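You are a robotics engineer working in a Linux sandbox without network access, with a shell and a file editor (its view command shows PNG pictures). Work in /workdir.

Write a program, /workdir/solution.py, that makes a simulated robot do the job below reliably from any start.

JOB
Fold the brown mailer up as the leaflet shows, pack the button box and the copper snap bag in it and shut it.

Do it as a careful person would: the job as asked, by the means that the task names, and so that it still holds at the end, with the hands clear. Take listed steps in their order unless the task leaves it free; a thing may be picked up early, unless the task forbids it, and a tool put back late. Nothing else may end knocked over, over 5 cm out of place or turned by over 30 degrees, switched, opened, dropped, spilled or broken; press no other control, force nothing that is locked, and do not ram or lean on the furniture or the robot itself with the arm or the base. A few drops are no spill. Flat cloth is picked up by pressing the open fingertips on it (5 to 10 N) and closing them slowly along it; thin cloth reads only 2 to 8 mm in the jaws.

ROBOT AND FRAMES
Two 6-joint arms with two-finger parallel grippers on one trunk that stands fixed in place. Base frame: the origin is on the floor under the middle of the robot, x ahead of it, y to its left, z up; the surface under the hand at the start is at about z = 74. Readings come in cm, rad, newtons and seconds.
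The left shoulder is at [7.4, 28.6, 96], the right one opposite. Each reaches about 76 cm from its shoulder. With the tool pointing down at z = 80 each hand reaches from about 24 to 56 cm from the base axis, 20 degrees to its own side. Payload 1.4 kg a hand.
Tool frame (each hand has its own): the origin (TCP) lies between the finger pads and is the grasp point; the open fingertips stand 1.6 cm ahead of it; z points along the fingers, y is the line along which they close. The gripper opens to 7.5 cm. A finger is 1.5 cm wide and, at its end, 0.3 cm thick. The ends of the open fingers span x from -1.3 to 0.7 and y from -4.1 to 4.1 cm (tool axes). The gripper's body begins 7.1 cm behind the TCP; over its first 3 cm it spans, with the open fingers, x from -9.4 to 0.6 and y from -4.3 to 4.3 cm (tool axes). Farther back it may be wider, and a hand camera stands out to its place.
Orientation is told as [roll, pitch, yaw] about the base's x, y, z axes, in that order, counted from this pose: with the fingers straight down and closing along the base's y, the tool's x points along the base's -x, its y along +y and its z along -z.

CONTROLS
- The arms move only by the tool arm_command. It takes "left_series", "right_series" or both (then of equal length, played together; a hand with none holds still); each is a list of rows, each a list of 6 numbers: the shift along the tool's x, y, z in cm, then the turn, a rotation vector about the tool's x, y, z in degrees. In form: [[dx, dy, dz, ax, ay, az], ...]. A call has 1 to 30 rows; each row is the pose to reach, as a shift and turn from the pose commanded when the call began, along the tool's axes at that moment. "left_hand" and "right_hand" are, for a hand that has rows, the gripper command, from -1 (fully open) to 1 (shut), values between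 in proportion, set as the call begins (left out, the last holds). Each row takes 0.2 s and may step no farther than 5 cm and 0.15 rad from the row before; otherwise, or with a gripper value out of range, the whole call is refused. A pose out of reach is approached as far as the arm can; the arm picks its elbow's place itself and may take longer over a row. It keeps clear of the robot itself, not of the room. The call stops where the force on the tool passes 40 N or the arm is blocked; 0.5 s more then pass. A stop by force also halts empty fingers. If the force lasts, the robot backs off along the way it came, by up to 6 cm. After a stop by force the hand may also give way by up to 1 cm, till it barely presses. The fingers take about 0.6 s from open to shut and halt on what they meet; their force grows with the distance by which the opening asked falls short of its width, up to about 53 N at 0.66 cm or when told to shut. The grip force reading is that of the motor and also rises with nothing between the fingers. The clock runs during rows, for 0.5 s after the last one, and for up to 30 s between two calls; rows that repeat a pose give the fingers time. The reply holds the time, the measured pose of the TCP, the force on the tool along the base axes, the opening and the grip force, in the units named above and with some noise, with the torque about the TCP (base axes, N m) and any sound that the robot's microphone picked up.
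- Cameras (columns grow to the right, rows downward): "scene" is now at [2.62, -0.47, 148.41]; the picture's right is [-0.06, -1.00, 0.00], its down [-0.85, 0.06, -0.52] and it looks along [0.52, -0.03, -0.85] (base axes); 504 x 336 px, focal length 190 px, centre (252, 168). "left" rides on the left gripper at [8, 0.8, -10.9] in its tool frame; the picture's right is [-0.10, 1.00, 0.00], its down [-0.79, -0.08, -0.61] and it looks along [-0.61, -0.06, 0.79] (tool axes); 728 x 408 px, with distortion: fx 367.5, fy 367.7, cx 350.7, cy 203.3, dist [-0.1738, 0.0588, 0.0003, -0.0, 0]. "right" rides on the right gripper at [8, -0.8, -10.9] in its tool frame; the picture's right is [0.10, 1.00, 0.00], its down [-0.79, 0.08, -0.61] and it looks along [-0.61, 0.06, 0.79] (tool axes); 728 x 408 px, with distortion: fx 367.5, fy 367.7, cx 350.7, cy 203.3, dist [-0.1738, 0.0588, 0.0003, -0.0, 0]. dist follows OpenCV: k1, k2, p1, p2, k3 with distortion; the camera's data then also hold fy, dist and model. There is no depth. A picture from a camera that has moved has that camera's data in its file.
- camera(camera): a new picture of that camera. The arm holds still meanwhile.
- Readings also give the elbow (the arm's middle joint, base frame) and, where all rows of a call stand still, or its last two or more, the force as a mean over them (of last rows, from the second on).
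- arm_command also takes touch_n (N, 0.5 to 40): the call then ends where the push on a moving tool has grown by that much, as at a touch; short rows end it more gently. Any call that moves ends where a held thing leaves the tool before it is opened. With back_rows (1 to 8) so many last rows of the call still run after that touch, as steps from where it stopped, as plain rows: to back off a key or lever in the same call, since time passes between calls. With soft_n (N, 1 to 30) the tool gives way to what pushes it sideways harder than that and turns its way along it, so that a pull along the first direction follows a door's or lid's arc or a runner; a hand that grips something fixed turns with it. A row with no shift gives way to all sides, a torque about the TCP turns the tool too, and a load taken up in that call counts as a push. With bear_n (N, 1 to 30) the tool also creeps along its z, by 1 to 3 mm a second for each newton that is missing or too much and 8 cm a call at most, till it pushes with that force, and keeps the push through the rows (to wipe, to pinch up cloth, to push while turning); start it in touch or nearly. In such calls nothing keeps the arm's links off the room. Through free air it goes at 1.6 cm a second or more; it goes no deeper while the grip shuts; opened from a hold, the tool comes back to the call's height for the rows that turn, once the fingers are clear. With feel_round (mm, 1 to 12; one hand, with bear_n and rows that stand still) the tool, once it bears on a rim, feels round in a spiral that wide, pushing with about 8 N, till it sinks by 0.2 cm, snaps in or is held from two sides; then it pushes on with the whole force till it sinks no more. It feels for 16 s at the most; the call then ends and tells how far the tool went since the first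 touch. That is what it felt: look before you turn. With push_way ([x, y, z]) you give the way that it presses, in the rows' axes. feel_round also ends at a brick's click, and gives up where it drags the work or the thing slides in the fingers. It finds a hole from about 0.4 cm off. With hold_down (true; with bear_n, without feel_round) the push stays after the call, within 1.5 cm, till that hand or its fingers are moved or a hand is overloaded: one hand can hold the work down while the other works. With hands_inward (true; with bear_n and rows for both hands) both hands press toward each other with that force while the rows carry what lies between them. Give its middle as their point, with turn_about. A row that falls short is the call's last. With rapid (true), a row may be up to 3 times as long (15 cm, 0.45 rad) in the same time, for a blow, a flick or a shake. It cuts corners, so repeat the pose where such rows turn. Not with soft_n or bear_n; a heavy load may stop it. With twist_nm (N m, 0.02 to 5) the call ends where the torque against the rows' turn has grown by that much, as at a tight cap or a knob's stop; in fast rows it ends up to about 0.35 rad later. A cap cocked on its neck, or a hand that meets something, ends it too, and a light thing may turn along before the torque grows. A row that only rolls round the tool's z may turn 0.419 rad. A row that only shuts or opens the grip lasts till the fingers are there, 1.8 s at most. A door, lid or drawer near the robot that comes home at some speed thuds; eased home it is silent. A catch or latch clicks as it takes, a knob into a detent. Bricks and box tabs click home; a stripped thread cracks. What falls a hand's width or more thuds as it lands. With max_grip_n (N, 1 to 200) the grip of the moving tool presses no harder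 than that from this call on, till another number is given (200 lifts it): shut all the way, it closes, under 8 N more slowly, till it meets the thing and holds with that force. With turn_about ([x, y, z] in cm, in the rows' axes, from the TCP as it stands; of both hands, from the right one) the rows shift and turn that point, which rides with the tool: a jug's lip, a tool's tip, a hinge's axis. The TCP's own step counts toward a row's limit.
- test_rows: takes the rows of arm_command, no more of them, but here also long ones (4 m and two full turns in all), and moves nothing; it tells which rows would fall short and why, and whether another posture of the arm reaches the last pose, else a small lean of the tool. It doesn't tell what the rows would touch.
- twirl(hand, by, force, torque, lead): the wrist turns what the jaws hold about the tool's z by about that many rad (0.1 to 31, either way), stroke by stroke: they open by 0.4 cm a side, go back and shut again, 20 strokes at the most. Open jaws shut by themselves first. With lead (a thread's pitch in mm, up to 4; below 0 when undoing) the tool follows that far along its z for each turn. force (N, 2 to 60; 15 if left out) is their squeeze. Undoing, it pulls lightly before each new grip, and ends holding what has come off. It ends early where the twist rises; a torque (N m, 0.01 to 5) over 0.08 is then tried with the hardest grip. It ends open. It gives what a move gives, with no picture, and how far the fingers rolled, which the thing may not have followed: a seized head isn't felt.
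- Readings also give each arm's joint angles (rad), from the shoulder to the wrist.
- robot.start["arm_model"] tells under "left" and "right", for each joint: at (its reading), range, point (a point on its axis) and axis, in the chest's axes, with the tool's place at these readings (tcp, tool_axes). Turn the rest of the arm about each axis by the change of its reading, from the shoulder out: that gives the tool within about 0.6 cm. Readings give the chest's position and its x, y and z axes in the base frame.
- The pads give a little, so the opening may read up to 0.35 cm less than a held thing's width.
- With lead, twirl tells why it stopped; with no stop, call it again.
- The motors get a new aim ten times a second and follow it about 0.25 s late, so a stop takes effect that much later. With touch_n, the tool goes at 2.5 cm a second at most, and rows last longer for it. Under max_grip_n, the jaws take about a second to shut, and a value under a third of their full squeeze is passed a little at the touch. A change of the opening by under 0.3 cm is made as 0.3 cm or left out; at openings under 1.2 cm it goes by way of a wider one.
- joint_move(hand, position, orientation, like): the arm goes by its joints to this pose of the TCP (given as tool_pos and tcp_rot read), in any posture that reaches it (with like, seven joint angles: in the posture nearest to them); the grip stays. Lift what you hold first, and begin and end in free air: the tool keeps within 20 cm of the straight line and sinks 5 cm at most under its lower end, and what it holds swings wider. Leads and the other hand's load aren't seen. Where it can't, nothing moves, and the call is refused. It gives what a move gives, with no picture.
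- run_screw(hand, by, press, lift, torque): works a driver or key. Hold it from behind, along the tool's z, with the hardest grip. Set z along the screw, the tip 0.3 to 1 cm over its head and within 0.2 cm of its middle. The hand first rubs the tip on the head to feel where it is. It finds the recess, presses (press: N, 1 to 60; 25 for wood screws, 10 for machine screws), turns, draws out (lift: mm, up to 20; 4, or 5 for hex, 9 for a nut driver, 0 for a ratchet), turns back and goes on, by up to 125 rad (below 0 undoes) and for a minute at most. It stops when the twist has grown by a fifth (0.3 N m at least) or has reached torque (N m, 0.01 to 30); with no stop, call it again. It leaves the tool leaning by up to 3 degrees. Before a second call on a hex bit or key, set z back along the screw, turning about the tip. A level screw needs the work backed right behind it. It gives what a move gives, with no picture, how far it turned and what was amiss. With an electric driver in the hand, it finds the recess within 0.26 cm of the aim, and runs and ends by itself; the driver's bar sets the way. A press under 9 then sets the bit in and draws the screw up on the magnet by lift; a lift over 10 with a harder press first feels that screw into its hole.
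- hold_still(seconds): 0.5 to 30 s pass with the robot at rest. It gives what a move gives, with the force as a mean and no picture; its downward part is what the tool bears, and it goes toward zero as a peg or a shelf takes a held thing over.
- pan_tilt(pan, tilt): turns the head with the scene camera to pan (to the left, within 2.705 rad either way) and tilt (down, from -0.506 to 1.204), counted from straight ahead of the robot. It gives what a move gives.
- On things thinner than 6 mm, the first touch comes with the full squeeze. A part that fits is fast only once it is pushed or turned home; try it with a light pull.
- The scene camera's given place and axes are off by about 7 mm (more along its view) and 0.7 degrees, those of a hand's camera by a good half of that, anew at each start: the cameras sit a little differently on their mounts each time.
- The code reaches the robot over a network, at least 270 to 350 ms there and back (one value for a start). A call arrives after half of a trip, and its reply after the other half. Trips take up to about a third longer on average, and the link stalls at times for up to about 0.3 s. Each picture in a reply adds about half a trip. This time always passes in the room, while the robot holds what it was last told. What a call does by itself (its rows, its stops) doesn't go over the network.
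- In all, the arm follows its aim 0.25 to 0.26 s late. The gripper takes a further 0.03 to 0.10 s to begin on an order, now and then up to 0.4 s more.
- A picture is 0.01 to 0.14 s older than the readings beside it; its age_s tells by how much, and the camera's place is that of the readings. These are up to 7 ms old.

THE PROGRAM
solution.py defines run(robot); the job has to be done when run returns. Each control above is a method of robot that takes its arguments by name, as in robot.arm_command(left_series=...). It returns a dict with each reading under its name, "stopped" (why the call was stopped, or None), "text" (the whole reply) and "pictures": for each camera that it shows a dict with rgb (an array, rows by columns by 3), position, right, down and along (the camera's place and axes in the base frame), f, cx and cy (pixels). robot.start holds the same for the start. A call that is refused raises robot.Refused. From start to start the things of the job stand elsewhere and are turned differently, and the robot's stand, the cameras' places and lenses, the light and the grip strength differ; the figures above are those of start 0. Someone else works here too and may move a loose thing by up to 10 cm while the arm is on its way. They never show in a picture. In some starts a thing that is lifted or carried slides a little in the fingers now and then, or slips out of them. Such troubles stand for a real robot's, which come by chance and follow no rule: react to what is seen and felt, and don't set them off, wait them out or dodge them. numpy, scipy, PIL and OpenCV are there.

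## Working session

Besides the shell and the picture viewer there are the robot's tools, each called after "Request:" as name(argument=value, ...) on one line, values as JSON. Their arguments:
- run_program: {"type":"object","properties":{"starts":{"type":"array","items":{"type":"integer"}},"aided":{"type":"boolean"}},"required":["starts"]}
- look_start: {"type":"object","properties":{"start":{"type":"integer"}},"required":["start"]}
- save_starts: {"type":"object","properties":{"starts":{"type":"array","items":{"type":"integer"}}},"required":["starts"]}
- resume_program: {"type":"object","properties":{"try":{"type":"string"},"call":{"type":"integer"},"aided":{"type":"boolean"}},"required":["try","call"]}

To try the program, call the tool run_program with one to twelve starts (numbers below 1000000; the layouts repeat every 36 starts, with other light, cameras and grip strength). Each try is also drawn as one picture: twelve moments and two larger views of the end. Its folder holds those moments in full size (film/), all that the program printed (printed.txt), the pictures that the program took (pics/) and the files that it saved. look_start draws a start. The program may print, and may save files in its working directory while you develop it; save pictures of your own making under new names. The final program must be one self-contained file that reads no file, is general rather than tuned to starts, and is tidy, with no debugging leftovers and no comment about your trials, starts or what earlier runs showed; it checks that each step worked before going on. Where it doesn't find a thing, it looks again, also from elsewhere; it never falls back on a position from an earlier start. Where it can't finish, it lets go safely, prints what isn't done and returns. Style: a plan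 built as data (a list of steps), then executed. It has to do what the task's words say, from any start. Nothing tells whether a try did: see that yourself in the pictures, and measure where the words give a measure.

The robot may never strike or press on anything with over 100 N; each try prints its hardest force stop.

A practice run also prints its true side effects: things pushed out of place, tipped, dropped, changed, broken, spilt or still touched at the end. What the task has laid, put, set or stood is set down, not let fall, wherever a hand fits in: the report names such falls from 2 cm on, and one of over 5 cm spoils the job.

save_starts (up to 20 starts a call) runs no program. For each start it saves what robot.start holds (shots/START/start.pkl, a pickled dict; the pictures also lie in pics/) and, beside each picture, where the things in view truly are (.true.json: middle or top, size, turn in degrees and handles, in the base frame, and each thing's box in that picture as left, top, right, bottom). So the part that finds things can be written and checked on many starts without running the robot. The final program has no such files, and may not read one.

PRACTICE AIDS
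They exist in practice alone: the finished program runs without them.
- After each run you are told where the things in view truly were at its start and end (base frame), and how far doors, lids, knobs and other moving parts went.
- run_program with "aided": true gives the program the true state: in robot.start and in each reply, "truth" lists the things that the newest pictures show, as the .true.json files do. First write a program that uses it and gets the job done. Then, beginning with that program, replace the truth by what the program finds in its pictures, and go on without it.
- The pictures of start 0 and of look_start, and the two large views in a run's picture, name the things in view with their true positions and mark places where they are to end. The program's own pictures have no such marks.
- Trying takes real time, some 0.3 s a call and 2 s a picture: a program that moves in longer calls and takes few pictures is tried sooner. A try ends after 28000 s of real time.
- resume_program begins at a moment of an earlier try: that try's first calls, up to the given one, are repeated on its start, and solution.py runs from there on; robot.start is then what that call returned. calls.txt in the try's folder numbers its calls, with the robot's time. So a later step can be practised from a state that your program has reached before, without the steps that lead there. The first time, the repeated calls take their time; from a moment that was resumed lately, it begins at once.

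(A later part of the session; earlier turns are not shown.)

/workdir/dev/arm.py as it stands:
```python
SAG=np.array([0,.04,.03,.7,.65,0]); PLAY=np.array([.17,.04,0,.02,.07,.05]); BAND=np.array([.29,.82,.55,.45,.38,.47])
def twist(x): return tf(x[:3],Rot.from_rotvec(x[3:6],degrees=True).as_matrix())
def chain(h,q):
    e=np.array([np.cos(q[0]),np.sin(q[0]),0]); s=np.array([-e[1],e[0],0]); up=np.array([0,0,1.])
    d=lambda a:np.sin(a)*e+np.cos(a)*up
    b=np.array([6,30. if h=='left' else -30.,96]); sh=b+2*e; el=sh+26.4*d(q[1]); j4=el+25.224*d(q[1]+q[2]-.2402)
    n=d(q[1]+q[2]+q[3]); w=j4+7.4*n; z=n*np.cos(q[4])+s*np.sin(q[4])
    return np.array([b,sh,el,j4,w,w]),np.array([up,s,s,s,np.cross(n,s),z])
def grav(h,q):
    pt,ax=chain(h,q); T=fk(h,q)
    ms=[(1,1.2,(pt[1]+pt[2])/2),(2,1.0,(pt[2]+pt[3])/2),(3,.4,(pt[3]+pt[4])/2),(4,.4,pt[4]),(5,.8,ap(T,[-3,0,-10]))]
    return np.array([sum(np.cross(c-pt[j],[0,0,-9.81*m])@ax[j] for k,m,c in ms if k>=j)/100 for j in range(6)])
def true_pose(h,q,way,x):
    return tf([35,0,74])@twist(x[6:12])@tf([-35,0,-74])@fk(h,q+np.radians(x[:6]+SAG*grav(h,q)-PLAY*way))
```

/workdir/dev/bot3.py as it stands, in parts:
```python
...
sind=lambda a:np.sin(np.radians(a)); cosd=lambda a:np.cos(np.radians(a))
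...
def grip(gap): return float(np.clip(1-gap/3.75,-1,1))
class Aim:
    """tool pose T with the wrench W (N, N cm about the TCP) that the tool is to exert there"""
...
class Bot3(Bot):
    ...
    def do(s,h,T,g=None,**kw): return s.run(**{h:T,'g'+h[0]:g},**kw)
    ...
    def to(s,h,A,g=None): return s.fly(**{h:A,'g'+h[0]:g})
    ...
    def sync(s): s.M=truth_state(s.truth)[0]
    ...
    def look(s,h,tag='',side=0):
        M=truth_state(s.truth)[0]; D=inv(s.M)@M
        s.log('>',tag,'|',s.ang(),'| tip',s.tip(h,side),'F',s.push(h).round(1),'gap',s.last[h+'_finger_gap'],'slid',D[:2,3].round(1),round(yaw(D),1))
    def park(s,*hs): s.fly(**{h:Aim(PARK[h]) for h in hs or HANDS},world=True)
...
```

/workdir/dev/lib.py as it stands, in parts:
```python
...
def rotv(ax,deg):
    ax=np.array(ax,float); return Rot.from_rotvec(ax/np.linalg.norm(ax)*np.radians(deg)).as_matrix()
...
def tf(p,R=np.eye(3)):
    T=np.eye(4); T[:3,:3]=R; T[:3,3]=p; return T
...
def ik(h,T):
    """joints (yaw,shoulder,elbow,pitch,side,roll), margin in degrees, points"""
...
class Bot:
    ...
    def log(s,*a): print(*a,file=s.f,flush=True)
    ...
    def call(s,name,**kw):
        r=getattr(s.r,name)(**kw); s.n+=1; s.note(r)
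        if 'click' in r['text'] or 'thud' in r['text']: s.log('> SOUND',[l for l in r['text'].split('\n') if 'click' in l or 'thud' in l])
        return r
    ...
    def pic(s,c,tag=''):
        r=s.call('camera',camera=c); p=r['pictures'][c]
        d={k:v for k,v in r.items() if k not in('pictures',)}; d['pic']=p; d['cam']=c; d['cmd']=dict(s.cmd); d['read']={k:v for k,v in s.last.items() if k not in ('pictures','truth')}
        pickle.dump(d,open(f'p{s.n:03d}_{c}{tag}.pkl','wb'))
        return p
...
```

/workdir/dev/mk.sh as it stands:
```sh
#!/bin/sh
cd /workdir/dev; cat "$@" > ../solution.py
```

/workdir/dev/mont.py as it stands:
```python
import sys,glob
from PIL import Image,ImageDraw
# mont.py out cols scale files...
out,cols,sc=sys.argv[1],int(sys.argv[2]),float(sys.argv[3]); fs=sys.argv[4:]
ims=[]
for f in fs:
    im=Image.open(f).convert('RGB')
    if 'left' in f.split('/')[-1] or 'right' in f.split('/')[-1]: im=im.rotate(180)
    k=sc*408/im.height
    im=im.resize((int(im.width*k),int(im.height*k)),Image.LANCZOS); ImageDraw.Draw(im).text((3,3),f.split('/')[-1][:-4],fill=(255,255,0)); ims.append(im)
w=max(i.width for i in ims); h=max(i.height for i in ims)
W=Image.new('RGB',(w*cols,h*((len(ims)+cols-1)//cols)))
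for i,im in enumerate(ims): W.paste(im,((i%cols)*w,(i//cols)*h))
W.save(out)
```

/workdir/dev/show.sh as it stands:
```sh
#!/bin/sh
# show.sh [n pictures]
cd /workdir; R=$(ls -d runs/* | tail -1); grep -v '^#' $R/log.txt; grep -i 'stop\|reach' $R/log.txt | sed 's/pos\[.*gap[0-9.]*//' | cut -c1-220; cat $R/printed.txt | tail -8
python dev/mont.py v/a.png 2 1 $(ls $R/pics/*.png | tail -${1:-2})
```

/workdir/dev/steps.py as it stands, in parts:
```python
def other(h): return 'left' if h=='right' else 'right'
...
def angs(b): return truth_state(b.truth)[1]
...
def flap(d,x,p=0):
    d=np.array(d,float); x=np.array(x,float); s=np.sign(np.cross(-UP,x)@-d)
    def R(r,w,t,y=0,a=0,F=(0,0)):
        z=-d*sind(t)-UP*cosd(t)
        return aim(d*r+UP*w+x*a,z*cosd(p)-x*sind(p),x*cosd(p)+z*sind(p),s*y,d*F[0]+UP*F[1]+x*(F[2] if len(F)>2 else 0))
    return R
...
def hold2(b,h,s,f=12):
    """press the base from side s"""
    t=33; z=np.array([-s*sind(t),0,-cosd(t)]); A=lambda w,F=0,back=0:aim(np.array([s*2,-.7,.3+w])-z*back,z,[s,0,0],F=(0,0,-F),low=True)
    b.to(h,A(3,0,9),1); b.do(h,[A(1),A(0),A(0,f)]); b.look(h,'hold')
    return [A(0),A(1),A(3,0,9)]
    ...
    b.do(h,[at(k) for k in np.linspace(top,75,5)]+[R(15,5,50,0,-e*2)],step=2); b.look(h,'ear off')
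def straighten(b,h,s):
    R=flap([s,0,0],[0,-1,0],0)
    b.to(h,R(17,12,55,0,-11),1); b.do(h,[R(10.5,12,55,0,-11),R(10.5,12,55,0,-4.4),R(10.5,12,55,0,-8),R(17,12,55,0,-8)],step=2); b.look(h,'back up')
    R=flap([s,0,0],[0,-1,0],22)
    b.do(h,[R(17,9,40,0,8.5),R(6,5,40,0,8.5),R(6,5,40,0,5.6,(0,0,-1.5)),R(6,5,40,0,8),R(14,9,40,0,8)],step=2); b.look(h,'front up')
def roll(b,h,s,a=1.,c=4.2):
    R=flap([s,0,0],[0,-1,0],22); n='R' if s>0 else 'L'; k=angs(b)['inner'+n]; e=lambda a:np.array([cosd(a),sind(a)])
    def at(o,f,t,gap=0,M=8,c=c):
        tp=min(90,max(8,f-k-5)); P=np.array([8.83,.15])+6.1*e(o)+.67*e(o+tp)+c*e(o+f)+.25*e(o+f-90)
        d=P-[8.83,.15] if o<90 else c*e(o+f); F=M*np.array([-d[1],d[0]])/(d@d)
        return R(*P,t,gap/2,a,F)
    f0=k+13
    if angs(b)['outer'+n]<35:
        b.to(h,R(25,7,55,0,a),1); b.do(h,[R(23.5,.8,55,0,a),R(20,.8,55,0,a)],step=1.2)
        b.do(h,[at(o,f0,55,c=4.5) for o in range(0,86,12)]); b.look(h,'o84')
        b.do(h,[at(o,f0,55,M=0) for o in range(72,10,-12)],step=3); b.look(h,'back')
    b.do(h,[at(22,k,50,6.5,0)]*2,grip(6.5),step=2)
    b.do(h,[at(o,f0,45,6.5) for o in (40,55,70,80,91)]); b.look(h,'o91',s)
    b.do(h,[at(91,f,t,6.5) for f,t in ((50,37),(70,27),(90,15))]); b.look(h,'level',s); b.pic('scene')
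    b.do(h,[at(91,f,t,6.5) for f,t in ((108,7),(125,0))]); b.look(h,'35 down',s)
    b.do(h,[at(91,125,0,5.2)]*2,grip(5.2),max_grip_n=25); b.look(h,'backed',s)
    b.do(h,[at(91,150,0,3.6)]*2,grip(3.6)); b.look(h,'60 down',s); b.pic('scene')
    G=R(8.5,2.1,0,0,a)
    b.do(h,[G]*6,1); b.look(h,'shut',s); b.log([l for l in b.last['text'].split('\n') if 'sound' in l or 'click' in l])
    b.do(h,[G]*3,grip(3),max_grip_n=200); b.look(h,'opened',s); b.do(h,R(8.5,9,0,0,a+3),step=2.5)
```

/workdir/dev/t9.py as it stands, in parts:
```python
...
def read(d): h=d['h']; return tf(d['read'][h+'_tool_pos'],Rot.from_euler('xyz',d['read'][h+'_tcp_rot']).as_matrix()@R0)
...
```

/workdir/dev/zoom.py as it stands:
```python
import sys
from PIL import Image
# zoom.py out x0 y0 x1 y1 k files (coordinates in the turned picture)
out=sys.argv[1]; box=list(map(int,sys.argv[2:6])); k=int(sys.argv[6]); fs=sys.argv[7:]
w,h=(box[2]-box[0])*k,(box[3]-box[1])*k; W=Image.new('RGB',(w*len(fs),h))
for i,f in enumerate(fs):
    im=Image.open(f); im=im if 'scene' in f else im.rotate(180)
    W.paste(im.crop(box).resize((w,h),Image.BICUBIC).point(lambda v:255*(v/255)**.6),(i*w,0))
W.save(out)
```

```bash
cd /workdir; python dev/zoom.py v/a.png 190 110 350 230 4 runs/045_start31/pics/185_scene.png runs/045_start31/pics/189_scene.png; python dev/zoom.py v/b.png 190 110 350 230 4 runs/045_start31/pics/158_scene.png runs/045_start31/pics/195_scene.png; tail -36 runs/045_start31/calls.txt | tr '\n' ';'
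```

```text
118 309.4 s arm_command;119 309.8 s camera;120 311.1 s joint_move;121 312.2 s joint_move;122 316.1 s arm_command;123 318.6 s arm_command;124 319.9 s arm_command;125 323.4 s arm_command;126 325.1 s arm_command;127 327.4 s arm_command;128 328.9 s arm_command;129 331.5 s arm_command;130 332.8 s arm_command;131 335.9 s arm_command;132 337.6 s arm_command;133 339.9 s arm_command;134 343.9 s arm_command;135 347.0 s arm_command;136 351.2 s arm_command;137 354.0 s arm_command;138 358.1 s arm_command;139 360.3 s arm_command;140 361.8 s arm_command;141 365.2 s arm_command;142 367.6 s arm_command;143 368.0 s camera;144 370.0 s arm_command;145 371.4 s arm_command;146 372.9 s arm_command;147 373.3 s camera;148 375.9 s arm_command;149 377.6 s arm_command;150 379.5 s arm_command;151 382.3 s arm_command;152 386.5 s arm_command;153 386.9 s camera;
```

View /workdir/v/a.png

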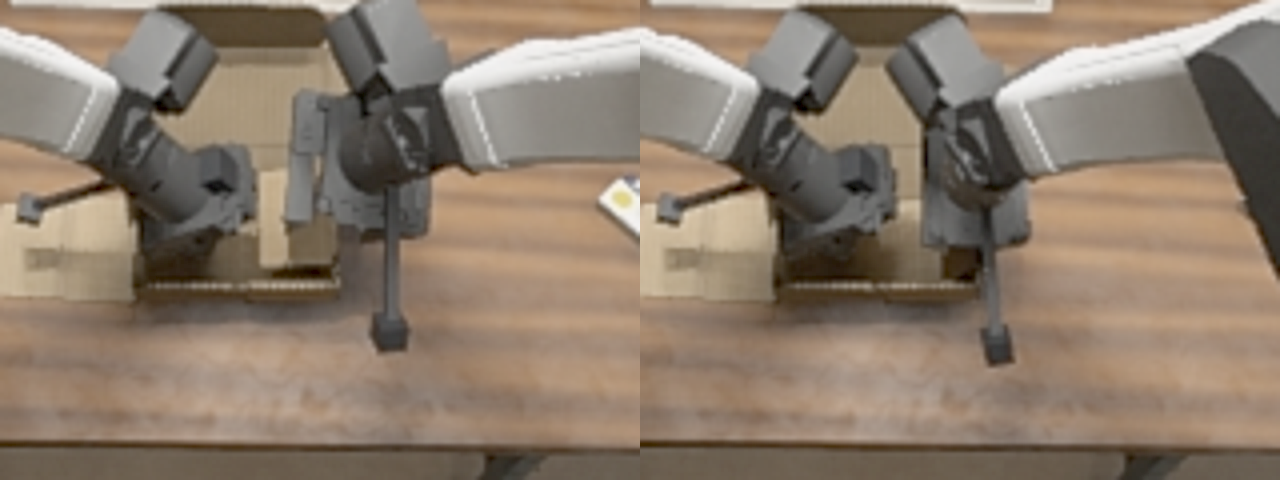

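View /workdir/v/b.png

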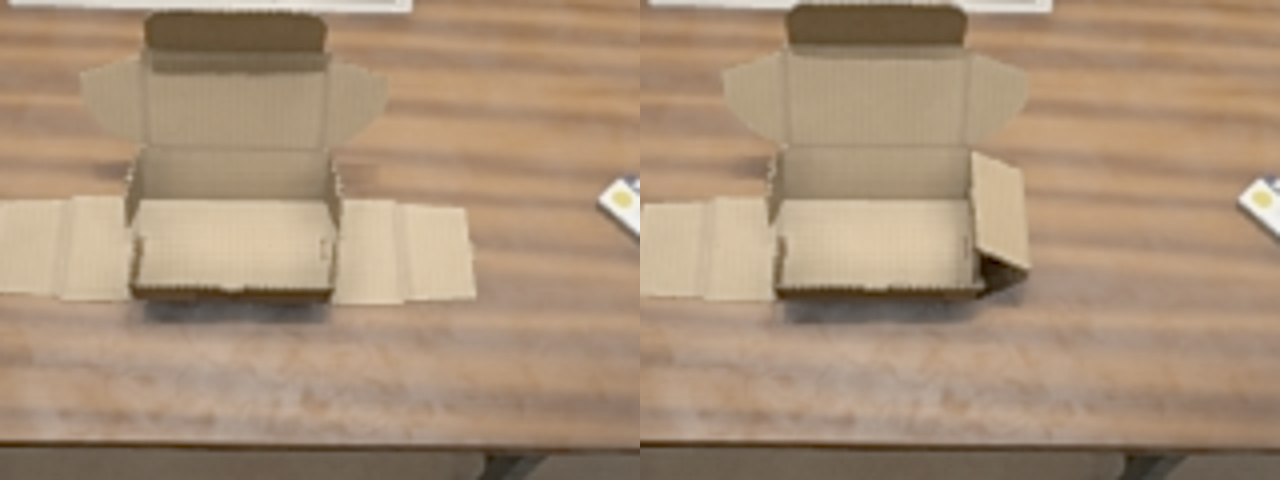

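```bash
cd /workdir/dev; python - <<'E'
s=open('steps.py').read()
a=s.index('def straighten'); c=s.index('def roll')
s=s[:a]+'''def straighten(b,h,s):
    R=flap([s,0,0],[0,-1,0],-15)
    b.to(h,R(17,10,58,0,-11),1); b.do(h,[R(15,5,58,0,-10),R(6,4.5,58,0,-9),R(6,4.5,58,0,-5.6,(0,0,2))],step=2); b.look(h,'back up')
    b.do(h,[R(6,4.5,58,0,-9),R(15,5,58,0,-10),R(19,9,58,0,-8)],step=2); b.look(h,'off')
    R=flap([s,0,0],[0,-1,0],22)
    b.do(h,[R(17,9,40,0,8.5),R(6,5,40,0,8.5),R(6,5,40,0,5.6,(0,0,-1.5))],step=2); b.look(h,'front up'); b.do(h,[R(6,5,40,0,8),R(14,9,40,0,8)],step=2); b.look(h,'off')
'''+s[c:]
open('steps.py','w').write(s)
E
cat > e14.py <<'E'
def run(robot):
    b=Bot3(robot,31); b.sync(); s,h,n=1,'right','R'
    out=hold2(b,other(h),-s); straighten(b,h,s); b.log('> call',b.n)
    roll(b,h,s); b.do(other(h),out,step=2.5); b.park(); b.pic('scene'); b.look(h,'end')
E
sh mk.sh lib.py model.py arm.py bot3.py steps.py e14.py
```

```text
(no output)
```

Request:
resume_program(try="045_start31", call=133, aided=true)

```text
start 31: the program ran to its end; ended at 401 s after 27 calls; force stops 0; side effects: none; picture: runs/046_start31/film.png
truly, at the start (base frame, cm): brown mailer middle [46.1, 10.5, 74.1], turned 17.0 degrees; button box middle [44.4, -37.6, 74.9], turned -140.0 degrees; brown mailer inside top [46.0, 10.9, 74.3], turned 17.0 degrees; copper snap bag middle [41.7, 44.8, 74.9], turned 41.0 degrees; knurled mast rod middle [31.5, -51.0, 81.0], turned -90.0 degrees; plain mast rod middle [31.5, -56.5, 81.0], turned -90.0 degrees; teal thread cone middle [41.5, -49.2, 79.6], turned 120.0 degrees; peg block middle [31.5, -56.0, 75.2], turned -90.0 degrees; brown mailer left lid wing middle [31.8, 23.1, 74.1], turned to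 0.0 degrees (shut 90.0, open 0.0); orange thread cone middle [41.5, -58.5, 79.6], turned -20.0 degrees; brown mailer left back ear middle [33.5, 15.0, 74.1], turned to 0.0 degrees (shut 90.0, open 0.0); black thumb nut middle [31.5, -61.5, 76.1], turned -90.0 degrees; brown mailer lid middle [41.3, 26.0, 74.1], turned to -0.0 degrees (shut 90.0, open 0.0); brown mailer tuck flap middle [39.1, 33.3, 74.1], turned to -0.0 degrees (shut 90.0, open 0.0); purple thread cone middle [51.0, -49.2, 79.6], turned 50.0 degrees; brown mailer back wall middle [43.7, 18.3, 74.1], turned to -0.0 degrees (shut 90.0, open 0.0)
truly, at the end (base frame, cm): brown mailer middle [40.8, 0.0, 74.1], turned -89.0 degrees; button box middle [44.4, -37.6, 74.9], turned -140.0 degrees; brown mailer inside top [41.2, 0.0, 74.3], turned -89.0 degrees; copper snap bag middle [41.7, 44.8, 74.9], turned 41.0 degrees; knurled mast rod middle [31.5, -51.0, 81.0], turned -90.0 degrees; plain mast rod middle [31.5, -56.5, 81.0], turned -90.0 degrees; teal thread cone middle [41.5, -49.2, 79.6], turned 120.0 degrees; peg block middle [31.5, -56.0, 75.2], turned -90.0 degrees; orange thread cone middle [41.5, -58.5, 79.6], turned -20.0 degrees; black thumb nut middle [31.5, -61.5, 76.1], turned -90.0 degrees; purple thread cone middle [51.0, -49.2, 79.6], turned 50.0 degrees; brown mailer left inner wall middle [40.4, 18.6, 74.2], turned to -0.1 degrees (shut 90.0, open 0.0); brown mailer right wall top middle [41.1, -12.8, 79.2], turned to 20.3 degrees (shut 90.0, open 0.0); brown mailer right inner wall middle [41.1, -10.5, 81.4], turned to 71.0 degrees (shut 90.0, open 0.0); brown mailer left wall top middle [40.5, 15.3, 74.2], turned to -0.1 degrees (shut 90.0, open 0.0); yellow thread cone middle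 [51.0, -58.5, 79.6], turned -90.0 degrees
truly, parts that move: brown mailer left lid wing turns from 90 (shut) to 0 (open) degrees: 0 at the start, -0.3 to 0 on the way, -0.3 at the end; brown mailer left back ear turns from 90 (shut) to 0 (open) degrees: 0 at the start, 0 to 78.8 on the way, 78.7 at the end; brown mailer lid turns from 90 (shut) to 0 (open) degrees: -0 at the start, -1.6 to -0 on the way, -1.3 at the end; brown mailer tuck flap turns from 90 (shut) to 0 (open) degrees: -0 at the start, -0 to 25.4 on the way, 25.1 at the end; brown mailer back wall turns from 90 (shut) to 0 (open) degrees: -0 at the start, -0 to 72.1 on the way, 69.5 at the end; brown mailer right inner wall turns from 90 (shut) to 0 (open) degrees: -0 at the start, -0 to 124.9 on the way, 71 at the end; brown mailer left inner wall turns from 90 (shut) to 0 (open) degrees: -0.1 at the start, -0.1 to -0.1 on the way, -0.1 at the end; brown mailer left wall top turns from 90 (shut) to 0 (open) degrees: -0.1 at the start, -0.1 to -0.1 on the way, -0.1 at the end
```

```bash
sh /workdir/dev/show.sh 4
```

```text
> hold | front=77 back=70 tuck=25 innerR=19 bearR=79 fearR=85 bearL=79 fearL=94 | tip [-2.21 -1.29  0.47] F [  0.1   0.2 -12.2] gap 0.0 slid [0. 0.] -0.0
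LIMIT fly right [  99.     31.19 -107.07  -20.76   32.88   92.6 ]
LIMIT  right [ 99.    26.29 -79.41 -13.42  28.33  95.83]
> back up | front=77 back=70 tuck=25 innerR=19 bearR=79 fearR=85 bearL=79 fearL=94 | tip [16.47  3.98  7.67] F [0. 0. 0.] gap 0.0 slid [0. 0.] -0.0
LIMIT  right [ 99.    26.29 -79.41 -22.37  28.47  89.32]
> off | front=77 back=70 tuck=25 innerR=19 bearR=79 fearR=85 bearL=79 fearL=94 | tip [13.53  4.95  6.68] F [0. 0. 0.] gap 0.0 slid [0. 0.] -0.0
> front up | front=93 back=70 tuck=25 innerR=19 bearR=79 fearR=85 bearL=79 fearL=94 | tip [ 5.89 -6.1   4.89] F [-0.2  1.5 -1.3] gap 0.0 slid [0. 0.] -0.0
> off | front=87 back=70 tuck=25 innerR=19 bearR=79 fearR=85 bearL=79 fearL=94 | tip [13.89 -8.09  8.63] F [ 3.3 -1.8  3.5] gap 0.0 slid [0. 0.] -0.0
> call 9
> o84 | front=86 back=70 tuck=25 outerR=84 topR=7 innerR=30 bearR=87 fearR=89 bearL=79 fearL=94 | tip [ 7.63 -1.22 10.68] F [-0.1  0.  -0. ] gap 0.0 slid [0. 0.] -0.0
> back | front=86 back=70 tuck=25 outerR=39 innerR=20 bearR=79 fearR=85 bearL=79 fearL=94 | tip [18.45 -1.06  3.86] F [ 1.3 -0.4  0.8] gap 0.0 slid [0. 0.] -0.0
> o91 | front=86 back=70 tuck=25 outerR=90 topR=10 innerR=34 bearR=90 fearR=90 bearL=79 fearL=94 | tip [ 6.42 -1.43  9.77] F [-0.1  0.  -0.1] gap 6.51 slid [0. 0.] -0.0
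> level | front=86 back=70 tuck=25 outerR=90 topR=31 innerR=74 bearR=91 fearR=90 bearL=79 fearL=94 | tip [ 4.08 -1.32  6.04] F [ 0.5 -0.  -0.1] gap 6.51 slid [0. 0.] -0.0
> 35 down | front=86 back=70 tuck=25 outerR=87 topR=28 innerR=106 bearR=88 fearR=89 bearL=79 fearL=94 | tip [ 4.43 -1.39  3.47] F [1.6 0.1 1.2] gap 6.53 slid [0. 0.] -0.0
> backed | front=86 back=70 tuck=25 outerR=88 topR=27 innerR=111 bearR=89 fearR=89 bearL=79 fearL=94 | tip [ 4.59 -1.58  3.19] F [1.2 0.2 0.8] gap 5.35 slid [0. 0.] -0.0
> 60 down | front=86 back=70 tuck=25 outerR=90 topR=28 innerR=125 bearR=90 fearR=90 bearL=79 fearL=94 | tip [ 5.71 -1.49  2.14] F [ 1.7  0.9 -0.8] gap 3.78 slid [0. 0.] -0.0
> shut | front=86 back=70 tuck=25 outerR=90 topR=42 innerR=125 bearR=90 fearR=91 bearL=79 fearL=94 | tip [ 7.11 -1.41  2.11] F [0.6 0.4 0.1] gap 1.78 slid [0. 0.] -0.0
[]
> opened | front=86 back=70 tuck=25 outerR=90 topR=36 innerR=120 bearR=90 fearR=90 bearL=79 fearL=94 | tip [ 6.09 -1.26  2.22] F [1.1 0.7 0.2] gap 2.99 slid [0. 0.] -0.0
> end | front=86 back=70 tuck=25 outerR=51 topR=20 innerR=71 bearR=79 fearR=85 bearL=79 fearL=94 | tip [ 37.69 -13.87  21.26] F [ 0.  -0.3  0.5] gap 2.99 slid [0. 0.] -0.0
#5 t353.5 fly r   right hand out of reach, approached as far as the arm can: row 16 (row 16: joint 4 at its end (1 is at the shoulder); short by 0.6 cm and 0.052 rad)
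#6 t354.7  r   right hand out of reach, approached as far as the arm can: row 1 (row 1: joint 4 at its end (1 is at the shoulder); short by 1.1 cm and 0.052 rad)
#7 t356.2  r   right hand out of reach, approached as far as the arm can: row 2 (row 2: joint 4 at its end (1 is at the shoulder); short by 1.1 cm and 0.035 rad)
```

```bash
cd /workdir/dev; python - <<'E'
s=open('steps.py').read()
c=s.index('def roll')
s=s[:c]+'''def roll(b,h,s,a=1.,c=4.2):
    R=flap([s,0,0],[0,-1,0],22); n='R' if s>0 else 'L'; k=angs(b)['inner'+n]; e=lambda a:np.array([cosd(a),sind(a)])
    def at(o,f,t,gap=0,M=8,c=c):
        tp=min(90,max(8,f-k-5)); P=np.array([8.83,.15])+6.1*e(o)+.67*e(o+tp)+c*e(o+f)+.25*e(o+f-90)
        d=P-[8.83,.15] if o<90 else c*e(o+f); F=M*np.array([-d[1],d[0]])/(d@d)
        return R(*P,t,gap/2,a,F)
    def bear(A,f): F=-UP*f; return Aim(A.T,np.r_[F,np.cross([s*8.3,-a-1.5,6.5]-A.T[:3,3],F)])
    f0=k+13
    b.to(h,R(25,7,55,0,a),1); b.do(h,[R(23.5,.8,55,0,a),R(20,.8,55,0,a)],step=1.2)
    b.do(h,[at(o,f0,55,c=4.5) for o in [*range(0,86,12),91]]); b.look(h,'o91')
    b.do(h,[at(91,f,t,c=4.5) for f,t in ((50,57),(70,60),(90,63))]); b.look(h,'level')
    for f in (100,110,120): b.do(h,at(91,f,63,c=4.5)); b.look(h,f'f{f}')
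    for F in (10,20,28): b.do(h,bear(at(91,120,63,c=4.5),F)); b.look(h,f'press {F}')
    b.pic('scene'); b.pic(other(h)); b.call('hold_still',seconds=4)
    b.do(h,[at(91,f,t,M=0,c=4.5) for f,t in ((120,63),(90,63),(70,60))]+[at(o,60,55,M=0,c=4.5) for o in (75,60,45,30)],step=3); b.look(h,'back')
    o,f=angs(b)['outer'+n],angs(b)['inner'+n]+angs(b)['top'+n]; b.log('> call',b.n)
    b.do(h,[at(o-15,f,25,6.5,0)]*2,grip(6.5),step=2)
    b.do(h,[at(o,f+8,20,6.5) for o in (o,70,80,91)]); b.look(h,'o91',s)
    b.do(h,[at(91,f,t,6.5) for f,t in ((108,7),(125,0))]); b.look(h,'35 down',s)
    b.do(h,[at(91,125,0,5.2)]*2,grip(5.2),max_grip_n=25); b.look(h,'backed',s)
    b.do(h,[at(91,150,0,3.6)]*2,grip(3.6)); b.look(h,'60 down',s)
    G=R(8.5,2.1,0,0,a)
    b.do(h,[G]*6,1); b.look(h,'shut',s)
    b.do(h,[G]*6,1,max_grip_n=200); b.look(h,'hard',s)
    b.do(h,[G]*3,grip(3),max_grip_n=200); b.look(h,'opened',s); b.do(h,R(8.5,9,0,0,a+3),step=2.5)
'''
open('steps.py','w').write(s)
E
cat > e14.py <<'E'
def run(robot):
    b=Bot3(robot,31); b.sync(); s,h,n=1,'right','R'
    out=hold2(b,other(h),-s)
    roll(b,h,s); b.do(other(h),out,step=2.5); b.park(); b.pic('scene'); b.look(h,'end')
E
sh mk.sh lib.py model.py arm.py bot3.py steps.py e14.py
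```

```text
(no output)
```

Request:
resume_program(try="045_start31", call=133, aided=true)

```text
start 31: the program ran to its end; ended at 406 s after 30 calls; force stops 1, the hardest at 40 N; side effects: none; picture: runs/047_start31/film.png
truly, at the start (base frame, cm): brown mailer middle [46.1, 10.5, 74.1], turned 17.0 degrees; button box middle [44.4, -37.6, 74.9], turned -140.0 degrees; brown mailer inside top [46.0, 10.9, 74.3], turned 17.0 degrees; copper snap bag middle [41.7, 44.8, 74.9], turned 41.0 degrees; knurled mast rod middle [31.5, -51.0, 81.0], turned -90.0 degrees; plain mast rod middle [31.5, -56.5, 81.0], turned -90.0 degrees; teal thread cone middle [41.5, -49.2, 79.6], turned 120.0 degrees; peg block middle [31.5, -56.0, 75.2], turned -90.0 degrees; brown mailer left lid wing middle [31.8, 23.1, 74.1], turned to 0.0 degrees (shut 90.0, open 0.0); orange thread cone middle [41.5, -58.5, 79.6], turned -20.0 degrees; brown mailer left back ear middle [33.5, 15.0, 74.1], turned to 0.0 degrees (shut 90.0, open 0.0); black thumb nut middle [31.5, -61.5, 76.1], turned -90.0 degrees; brown mailer lid middle [41.3, 26.0, 74.1], turned to -0.0 degrees (shut 90.0, open 0.0); brown mailer tuck flap middle [39.1, 33.3, 74.1], turned to -0.0 degrees (shut 90.0, open 0.0); purple thread cone middle [51.0, -49.2, 79.6], turned 50.0 degrees; brown mailer back wall middle [43.7, 18.3, 74.1], turned to -0.0 degrees (shut 90.0, open 0.0)
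truly, at the end (base frame, cm): brown mailer middle [40.8, 0.0, 74.1], turned -89.0 degrees; button box middle [44.4, -37.6, 74.9], turned -140.0 degrees; brown mailer inside top [41.2, 0.1, 74.3], turned -89.0 degrees; copper snap bag middle [41.7, 44.8, 74.9], turned 41.0 degrees; knurled mast rod middle [31.5, -51.0, 81.0], turned -90.0 degrees; plain mast rod middle [31.5, -56.5, 81.0], turned -90.0 degrees; teal thread cone middle [41.5, -49.2, 79.6], turned 120.0 degrees; peg block middle [31.5, -56.0, 75.2], turned -90.0 degrees; orange thread cone middle [41.5, -58.5, 79.6], turned -20.0 degrees; brown mailer left inner wall middle [40.5, 18.6, 74.3], turned to -0.1 degrees (shut 90.0, open 0.0); black thumb nut middle [31.5, -61.5, 76.1], turned -90.0 degrees; purple thread cone middle [51.0, -49.2, 79.6], turned 50.0 degrees; brown mailer left wall top middle [40.6, 15.3, 74.2], turned to -0.1 degrees (shut 90.0, open 0.0); brown mailer right inner wall middle [41.0, -12.8, 79.4], turned to 13.3 degrees (shut 90.0, open 0.0); brown mailer right wall top middle [41.0, -14.4, 76.5], turned to 87.6 degrees (shut 90.0, open 0.0); brown mailer left front ear middle [36.9, 8.3, 77.6], turned to 93.8 degrees (shut 90.0, open 0.0)
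truly, parts that move: brown mailer left lid wing turns from 90 (shut) to 0 (open) degrees: 0 at the start, -0.3 to 0 on the way, -0.3 at the end; brown mailer left back ear turns from 90 (shut) to 0 (open) degrees: 0 at the start, 0 to 78.7 on the way, 78.7 at the end; brown mailer lid turns from 90 (shut) to 0 (open) degrees: -0 at the start, -1.4 to -0 on the way, -1.3 at the end; brown mailer tuck flap turns from 90 (shut) to 0 (open) degrees: -0 at the start, -0 to 25.1 on the way, 25 at the end; brown mailer back wall turns from 90 (shut) to 0 (open) degrees: -0 at the start, -0 to 76.7 on the way, 75.9 at the end; brown mailer right inner wall turns from 90 (shut) to 0 (open) degrees: 18.6 at the start, -11.8 to 82.4 on the way, 13.3 at the end; brown mailer right wall top turns from 90 (shut) to 0 (open) degrees: -1 at the start, -1 to 161.3 on the way, 87.6 at the end; brown mailer right front ear turns from 90 (shut) to 0 (open) degrees: 85.4 at the start, 76.9 to 117.9 on the way, 85.4 at the end
```

```bash
sh /workdir/dev/show.sh 3
```

```text
> hold | front=77 back=70 tuck=25 innerR=19 bearR=79 fearR=85 bearL=79 fearL=94 | tip [-2.25 -1.14  0.45] F [  0.1   0.1 -11.9] gap 0.0 slid [0. 0.] -0.0
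> o91 | front=77 back=70 tuck=25 outerR=89 topR=8 innerR=33 bearR=89 fearR=89 bearL=79 fearL=94 | tip [ 6.19 -1.13 10.62] F [-0.3 -0.  -0.3] gap 0.0 slid [0. 0.] -0.0
> level | front=77 back=70 tuck=25 outerR=92 topR=17 innerR=82 bearR=94 fearR=97 bearL=79 fearL=94 | tip [ 3.81 -1.21  6.33] F [-0.  -0.  -0.5] gap 0.0 slid [0. 0.] -0.0
> f100 | front=77 back=70 tuck=25 outerR=94 topR=16 innerR=79 bearR=101 fearR=107 bearL=79 fearL=94 | tip [ 3.54 -1.2   6.44] F [-1.2  1.5 -2.6] gap 0.0 slid [0. 0.] -0.0
> f110 | front=77 back=70 tuck=25 outerR=95 topR=16 innerR=75 bearR=104 fearR=113 bearL=79 fearL=94 | tip [ 3.32 -1.27  6.65] F [-1.7  2.1 -5.3] gap 0.0 slid [0. 0.] -0.0
> f120 | front=77 back=70 tuck=25 outerR=95 topR=17 innerR=73 bearR=105 fearR=118 bearL=79 fearL=94 | tip [ 3.2  -1.4   6.77] F [-2.6  3.8 -6.8] gap 0.0 slid [0. 0.] -0.0
> press 10 | front=76 back=70 tuck=25 outerR=96 topR=22 innerR=67 bearR=107 fearR=118 bearL=79 fearL=94 | tip [ 2.94 -1.43  6.9 ] F [ -1.9   2.4 -15.3] gap 0.0 slid [0. 0.] -0.0
> press 20 | front=75 back=69 tuck=25 outerR=94 topR=59 innerR=42 bearR=105 fearR=107 bearL=79 fearL=94 | tip [ 3.02 -1.62  6.13] F [ -1.    1.3 -22.5] gap 0.0 slid [0. 0.] -0.0
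> press 28 | front=75 back=69 tuck=25 outerR=94 topR=62 innerR=42 bearR=106 fearR=108 bearL=79 fearL=94 | tip [ 2.96 -1.61  6.16] F [ -0.4   0.8 -29.4] gap 0.0 slid [0. 0.] -0.0
> back | front=76 back=69 tuck=25 outerR=14 topR=37 innerR=42 bearR=79 fearR=85 bearL=79 fearL=94 | tip [14.56 -0.85  8.34] F [ 0.3 -0.1  0.2] gap 0.0 slid [0. 0.] -0.0
> call 18
> o91 | front=76 back=74 tuck=25 outerR=22 topR=64 innerR=59 bearR=59 fearR=85 bearL=79 fearL=94 | tip [ 6.64 -0.55  6.3 ] F [-5.6  0.9 -5.9] gap 6.49 slid [0. 0.] -0.0
> 35 down | front=76 back=77 tuck=25 outerR=8 topR=63 innerR=65 bearR=63 fearR=85 bearL=79 fearL=94 | tip [ 6.9 -1.7  3.1] F [-1.1 -0.7  0.3] gap 6.49 slid [0. 0.] -0.0
> backed | front=76 back=77 tuck=25 outerR=10 topR=64 innerR=66 bearR=66 fearR=85 bearL=79 fearL=94 | tip [ 7.69 -1.65  3.06] F [-2.7 -0.7 -1.1] gap 5.43 slid [0. 0.] -0.0
> 60 down | front=76 back=77 tuck=25 topR=72 innerR=81 bearR=76 fearR=77 bearL=79 fearL=94 | tip [ 8.86 -1.56  2.05] F [-1.6  0.2 -2.7] gap 3.63 slid [0. 0.] -0.0
> shut | front=75 back=77 tuck=25 topR=95 innerR=59 bearR=80 fearR=79 bearL=79 fearL=94 | tip [ 8.93 -1.61  2.24] F [-3.1  1.3 -4. ] gap 3.01 slid [0. 0.] -0.0
> hard | front=74 back=77 tuck=25 outerR=-3 topR=161 innerR=-12 bearR=82 fearR=82 bearL=79 fearL=94 | tip [ 8.84 -1.57  2.51] F [-2.5  1.4 -3.3] gap 2.27 slid [0. 0.] -0.0
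> opened | front=74 back=76 tuck=25 outerR=3 topR=133 innerR=21 bearR=86 fearR=86 bearL=79 fearL=94 | tip [ 8.24 -1.42  2.56] F [0. 0. 0.] gap 3.04 slid [0. 0.] -0.0
> end | front=74 back=76 tuck=25 outerR=19 topR=88 innerR=13 bearR=79 fearR=85 bearL=79 fearL=94 | tip [ 38.03 -13.82  21.42] F [-0.1 -0.3  0.5] gap 3.04 slid [0. 0.] -0.0
#26 t396.2  r  stopped in row 2 (left hand): the force on the tool passed its limit at 40 N (th
```

```bash
cd /workdir; cat > dev/t14.py <<'E'
exec(''.join(open('dev/'+f).read() for f in ('lib.py','model.py','arm.py','bot3.py','steps.py')))
for X in (41,43.5):
    M=tf([X,0,74],rotv(UP,-90))
    for p in (0,10,20):
        for t in (40,50,60):
            R=flap([1,0,0],[0,-1,0],p)
            print(X,p,t,[round(ik('right',(M@R(r,w,t,0,a)).T)[1].min()) for r,w,a in ((12,4.5,-8.3),(7,4.5,-8.3),(7,4.5,-5.6),(7.5,3,-7.5))])
E
python dev/t14.py
```

```text
41 0 40 [42, 46, 49, 49]
41 0 50 [38, 39, 39, 39]
41 0 60 [28, 29, 29, 29]
41 10 40 [51, 53, 53, 53]
41 10 50 [40, 43, 43, 43]
41 10 60 [30, 33, 34, 33]
41 20 40 [55, 58, 59, 58]
41 20 50 [45, 49, 49, 48]
41 20 60 [35, 40, 40, 39]
43.5 0 40 [35, 39, 47, 43]
43.5 0 50 [38, 39, 39, 39]
43.5 0 60 [28, 29, 29, 29]
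43.5 10 40 [51, 53, 53, 53]
43.5 10 50 [40, 43, 43, 43]
43.5 10 60 [30, 33, 33, 33]
43.5 20 40 [55, 58, 58, 58]
43.5 20 50 [45, 48, 49, 48]
43.5 20 60 [35, 39, 40, 39]
```

```bash
cd /workdir/dev; python - <<'E'
s=open('steps.py').read()
a=s.index('def straighten'); c=s.index('def roll')
s=s[:a]+'''def straighten(b,h,s):
    R=flap([s,0,0],[0,-1,0],0)
    b.to(h,R(17,9,56,0,-8.3),1); b.do(h,[R(13,5,56,0,-8.3),R(7,3.3,56,0,-8.3),R(7,3.3,56,0,-5.6,(0,0,3))],step=2); b.look(h,'back up')
    b.do(h,[R(7,3.3,56,0,-7.5),R(13,5,56,0,-7.5),R(19,9,56,0,-7)],step=2); b.look(h,'off')
    R=flap([s,0,0],[0,-1,0],22)
    b.do(h,[R(17,9,40,0,8.5),R(6,5,40,0,8.5),R(6,5,40,0,5.6,(0,0,-1.5))],step=2); b.look(h,'front up'); b.do(h,[R(6,5,40,0,8),R(14,9,40,0,8)],step=2); b.look(h,'off')
'''+s[c:]
s=s.replace("def roll(b,h,s,a=1.,c=4.2)","def roll(b,h,s,a=1.8,c=4.2)")
s=s.replace("""    b.do(h,[at(91,f,t,c=4.5) for f,t in ((50,57),(70,60),(90,63))]); b.look(h,'level')
    for f in (100,110,120): b.do(h,at(91,f,63,c=4.5)); b.look(h,f'f{f}')
    for F in (10,20,28): b.do(h,bear(at(91,120,63,c=4.5),F)); b.look(h,f'press {F}')""","""    b.do(h,[at(91,f,t,c=4.5) for f,t in ((50,57),(70,60),(85,60))]); b.look(h,'level')
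    for F in (8,15,22,28): b.do(h,bear(at(89,100,60,c=4.5),F)); b.look(h,f'press {F}')""")
s=s.replace("""b.do(h,[at(91,f,t,M=0,c=4.5) for f,t in ((120,63),(90,63),(70,60))]+[at(o,60,55,M=0,c=4.5) for o in (75,60,45,30)],step=3)""","b.do(h,[R(4,8,60,0,a),R(7,14,60,0,a),R(16,14,50,0,a)],step=3)")
open('steps.py','w').write(s)
E
cat > e14.py <<'E'
def run(robot):
    b=Bot3(robot,31); b.sync(); s,h,n=1,'right','R'
    out=hold2(b,other(h),-s); straighten(b,h,s); b.log('> call',b.n)
    roll(b,h,s); b.do(other(h),out,step=2.5); b.park(); b.pic('scene'); b.look(h,'end')
E
sh mk.sh lib.py model.py arm.py bot3.py steps.py e14.py
```

```text
(no output)
```

Request:
resume_program(try="045_start31", call=133, aided=true)

```text
start 31: the program ran to its end; ended at 418 s after 33 calls; force stops 0; side effects: none; picture: runs/048_start31/film.png
truly, at the start (base frame, cm): brown mailer middle [46.1, 10.5, 74.1], turned 17.0 degrees; button box middle [44.4, -37.6, 74.9], turned -140.0 degrees; brown mailer inside top [46.0, 10.9, 74.3], turned 17.0 degrees; copper snap bag middle [41.7, 44.8, 74.9], turned 41.0 degrees; knurled mast rod middle [31.5, -51.0, 81.0], turned -90.0 degrees; plain mast rod middle [31.5, -56.5, 81.0], turned -90.0 degrees; teal thread cone middle [41.5, -49.2, 79.6], turned 120.0 degrees; peg block middle [31.5, -56.0, 75.2], turned -90.0 degrees; brown mailer left lid wing middle [31.8, 23.1, 74.1], turned to 0.0 degrees (shut 90.0, open 0.0); orange thread cone middle [41.5, -58.5, 79.6], turned -20.0 degrees; brown mailer left back ear middle [33.5, 15.0, 74.1], turned to 0.0 degrees (shut 90.0, open 0.0); black thumb nut middle [31.5, -61.5, 76.1], turned -90.0 degrees; brown mailer lid middle [41.3, 26.0, 74.1], turned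 to -0.0 degrees (shut 90.0, open 0.0); brown mailer tuck flap middle [39.1, 33.3, 74.1], turned to -0.0 degrees (shut 90.0, open 0.0); purple thread cone middle [51.0, -49.2, 79.6], turned 50.0 degrees; brown mailer back wall middle [43.7, 18.3, 74.1], turned to -0.0 degrees (shut 90.0, open 0.0)
truly, at the end (base frame, cm): brown mailer middle [40.9, 0.0, 74.1], turned -88.0 degrees; button box middle [44.4, -37.6, 74.9], turned -140.0 degrees; brown mailer inside top [41.3, 0.1, 74.3], turned -88.0 degrees; copper snap bag middle [41.7, 44.8, 74.9], turned 41.0 degrees; knurled mast rod middle [31.5, -51.0, 81.0], turned -90.0 degrees; plain mast rod middle [31.5, -56.5, 81.0], turned -90.0 degrees; teal thread cone middle [41.5, -49.2, 79.6], turned 120.0 degrees; peg block middle [31.5, -56.0, 75.2], turned -90.0 degrees; brown mailer left inner wall middle [40.3, 18.6, 74.2], turned to -0.1 degrees (shut 90.0, open 0.0); orange thread cone middle [41.5, -58.5, 79.6], turned -20.0 degrees; black thumb nut middle [31.5, -61.5, 76.1], turned -90.0 degrees; purple thread cone middle [51.0, -49.2, 79.6], turned 50.0 degrees; brown mailer left wall top middle [40.4, 15.3, 74.2], turned to -0.1 degrees (shut 90.0, open 0.0); brown mailer right wall top middle [41.3, -12.6, 79.3], turned to 15.7 degrees (shut 90.0, open 0.0); brown mailer right inner wall middle [41.3, -10.5, 81.6], turned to 70.7 degrees (shut 90.0, open 0.0); brown mailer left outer wall middle [40.5, 11.9, 74.2], turned to 0.4 degrees (shut 90.0, open 0.0)
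truly, parts that move: brown mailer left lid wing turns from 90 (shut) to 0 (open) degrees: 0 at the start, -0.3 to 0 on the way, -0.3 at the end; brown mailer left back ear turns from 90 (shut) to 0 (open) degrees: 0 at the start, 0 to 78.7 on the way, 78.7 at the end; brown mailer lid turns from 90 (shut) to 0 (open) degrees: -0 at the start, -8 to -0 on the way, -1.5 at the end; brown mailer tuck flap turns from 90 (shut) to 0 (open) degrees: -0 at the start, -0 to 25.1 on the way, 20.7 at the end; brown mailer back wall turns from 90 (shut) to 0 (open) degrees: -0 at the start, -0 to 83 on the way, 76.6 at the end; brown mailer right inner wall turns from 90 (shut) to 0 (open) degrees: 18.6 at the start, 18.6 to 124.7 on the way, 70.7 at the end; brown mailer right wall top turns from 90 (shut) to 0 (open) degrees: -1 at the start, -7.5 to 72.4 on the way, 15.7 at the end; brown mailer right front ear turns from 90 (shut) to 0 (open) degrees: 85.4 at the start, 85.4 to 120.8 on the way, 85.4 at the end
```

```bash
sh /workdir/dev/show.sh 3
```

```text
> hold | front=77 back=70 tuck=25 innerR=19 bearR=79 fearR=85 bearL=79 fearL=94 | tip [-2.24 -1.11  0.45] F [  0.1   0.1 -11.9] gap 0.0 slid [0. 0.] -0.0
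> back up | front=77 back=83 lid=-8 tuck=25 innerR=19 bearR=79 fearR=85 bearL=79 fearL=94 | tip [8.02 6.48 3.67] F [-4.1 -3.6 -2.6] gap 0.0 slid [-0.1  0. ] -0.0
> off | front=77 back=74 tuck=25 innerR=19 bearR=79 fearR=85 bearL=79 fearL=94 | tip [18.9  7.   8.9] F [ 0.6 -0.5  0.5] gap 0.0 slid [-0.1  0. ] -0.0
> front up | front=93 back=74 tuck=25 innerR=19 bearR=79 fearR=85 bearL=79 fearL=94 | tip [ 6.21 -5.94  5.04] F [-1.5  1.8 -1.5] gap 0.0 slid [-0.1  0. ] 1.0
> off | front=87 back=74 tuck=25 innerR=19 bearR=79 fearR=85 bearL=79 fearL=94 | tip [14.1  -7.93  9.06] F [ 0.1 -0.2  0.1] gap 0.0 slid [-0.1  0. ] 1.0
> call 9
> o91 | front=86 back=74 tuck=25 outerR=89 topR=8 innerR=32 bearR=89 fearR=89 bearL=79 fearL=94 | tip [ 6.28 -1.97 10.73] F [-0.7  0.2 -0.4] gap 0.0 slid [-0.1  0. ] 1.0
> level | front=86 back=74 tuck=25 outerR=90 topR=18 innerR=78 bearR=90 fearR=90 bearL=79 fearL=94 | tip [ 3.91 -1.95  6.69] F [-2.1  1.1 -1.7] gap 0.0 slid [-0.1  0. ] 1.0
> press 8 | front=86 back=74 tuck=25 outerR=90 topR=21 innerR=82 bearR=90 fearR=90 bearL=79 fearL=94 | tip [ 3.77 -2.03  6.22] F [-0.5  0.4 -7.1] gap 0.0 slid [-0.1  0. ] 1.0
> press 15 | front=86 back=74 tuck=25 outerR=90 topR=27 innerR=76 bearR=90 fearR=90 bearL=79 fearL=94 | tip [ 3.63 -2.11  6.27] F [ -0.   -0.1 -13.5] gap 0.0 slid [-0.1  0. ] 1.0
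> press 22 | front=86 back=74 tuck=25 outerR=86 topR=70 innerR=42 bearR=88 fearR=89 bearL=79 fearL=94 | tip [ 3.83 -2.21  5.82] F [  0.7  -1.1 -18.1] gap 0.0 slid [-0.1  0. ] 1.0
> press 28 | front=86 back=74 tuck=25 outerR=86 topR=71 innerR=38 bearR=88 fearR=89 bearL=79 fearL=94 | tip [ 3.85 -2.34  5.52] F [  1.2  -1.7 -22.5] gap 0.0 slid [-0.1  0. ] 1.0
> back | front=86 back=74 tuck=25 outerR=50 topR=41 innerR=43 bearR=79 fearR=85 bearL=79 fearL=94 | tip [15.77 -1.87 14.12] F [ 1.8 -0.5  1.3] gap 0.0 slid [-0.1  0. ] 1.0
> call 21
> o91 | front=86 back=74 tuck=25 outerR=78 topR=52 innerR=58 bearR=99 fearR=88 bearL=79 fearL=94 | tip [ 4.25 -2.01  6.32] F [-0.9  1.  -3.4] gap 6.51 slid [-0.1  0. ] 1.0
> 35 down | front=86 back=79 lid=-3 tuck=25 outerR=89 topR=37 innerR=74 bearR=126 fearR=89 bearL=79 fearL=94 | tip [ 3.42 -1.9   5.35] F [ 1.9  2.1 -4.5] gap 6.53 slid [-0.1  0. ] 1.0
> backed | front=86 back=79 lid=-3 tuck=25 outerR=90 topR=30 innerR=82 bearR=125 fearR=90 bearL=79 fearL=94 | tip [ 3.56 -1.9   5.26] F [ 1.7  2.  -4.2] gap 5.43 slid [-0.1  0. ] 1.0
> 60 down | front=85 back=78 lid=-2 tuck=25 outerR=92 topR=9 innerR=105 bearR=122 fearR=112 bearL=79 fearL=94 | tip [ 4.08 -1.97  5.18] F [  0.5   5.5 -14.4] gap 4.66 slid [-0.1  0. ] 1.0
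> shut | front=85 back=78 lid=-2 tuck=25 outerR=92 topR=2 innerR=113 bearR=116 fearR=121 bearL=79 fearL=94 | tip [ 4.83 -2.02  5.24] F [ -0.6   5.3 -11.2] gap 3.94 slid [-0.1  0. ] 1.0
> hard | front=84 back=77 lid=-2 tuck=25 outerR=92 topR=-8 innerR=125 bearR=108 fearR=116 bearL=79 fearL=94 | tip [ 5.29 -2.01  5.19] F [ -0.6   5.3 -11.1] gap 3.45 slid [-0.1  0.1] 1.0
> opened | front=85 back=77 lid=-2 tuck=25 outerR=92 topR=-3 innerR=123 bearR=104 fearR=112 bearL=79 fearL=94 | tip [ 5.42 -2.01  5.19] F [ -0.6   5.2 -11. ] gap 3.34 slid [-0.1  0.1] 1.0
> end | front=84 back=77 lid=-2 tuck=21 outerR=63 topR=16 innerR=71 bearR=81 fearR=85 bearL=79 fearL=94 | tip [ 37.92 -13.91  21.53] F [-0.1 -0.2  0.2] gap 2.88 slid [0.  0.1] 1.0
#30 t410.7  r  stopped in row 4 (right hand): the held thing left the tool; the commanded pose 
```

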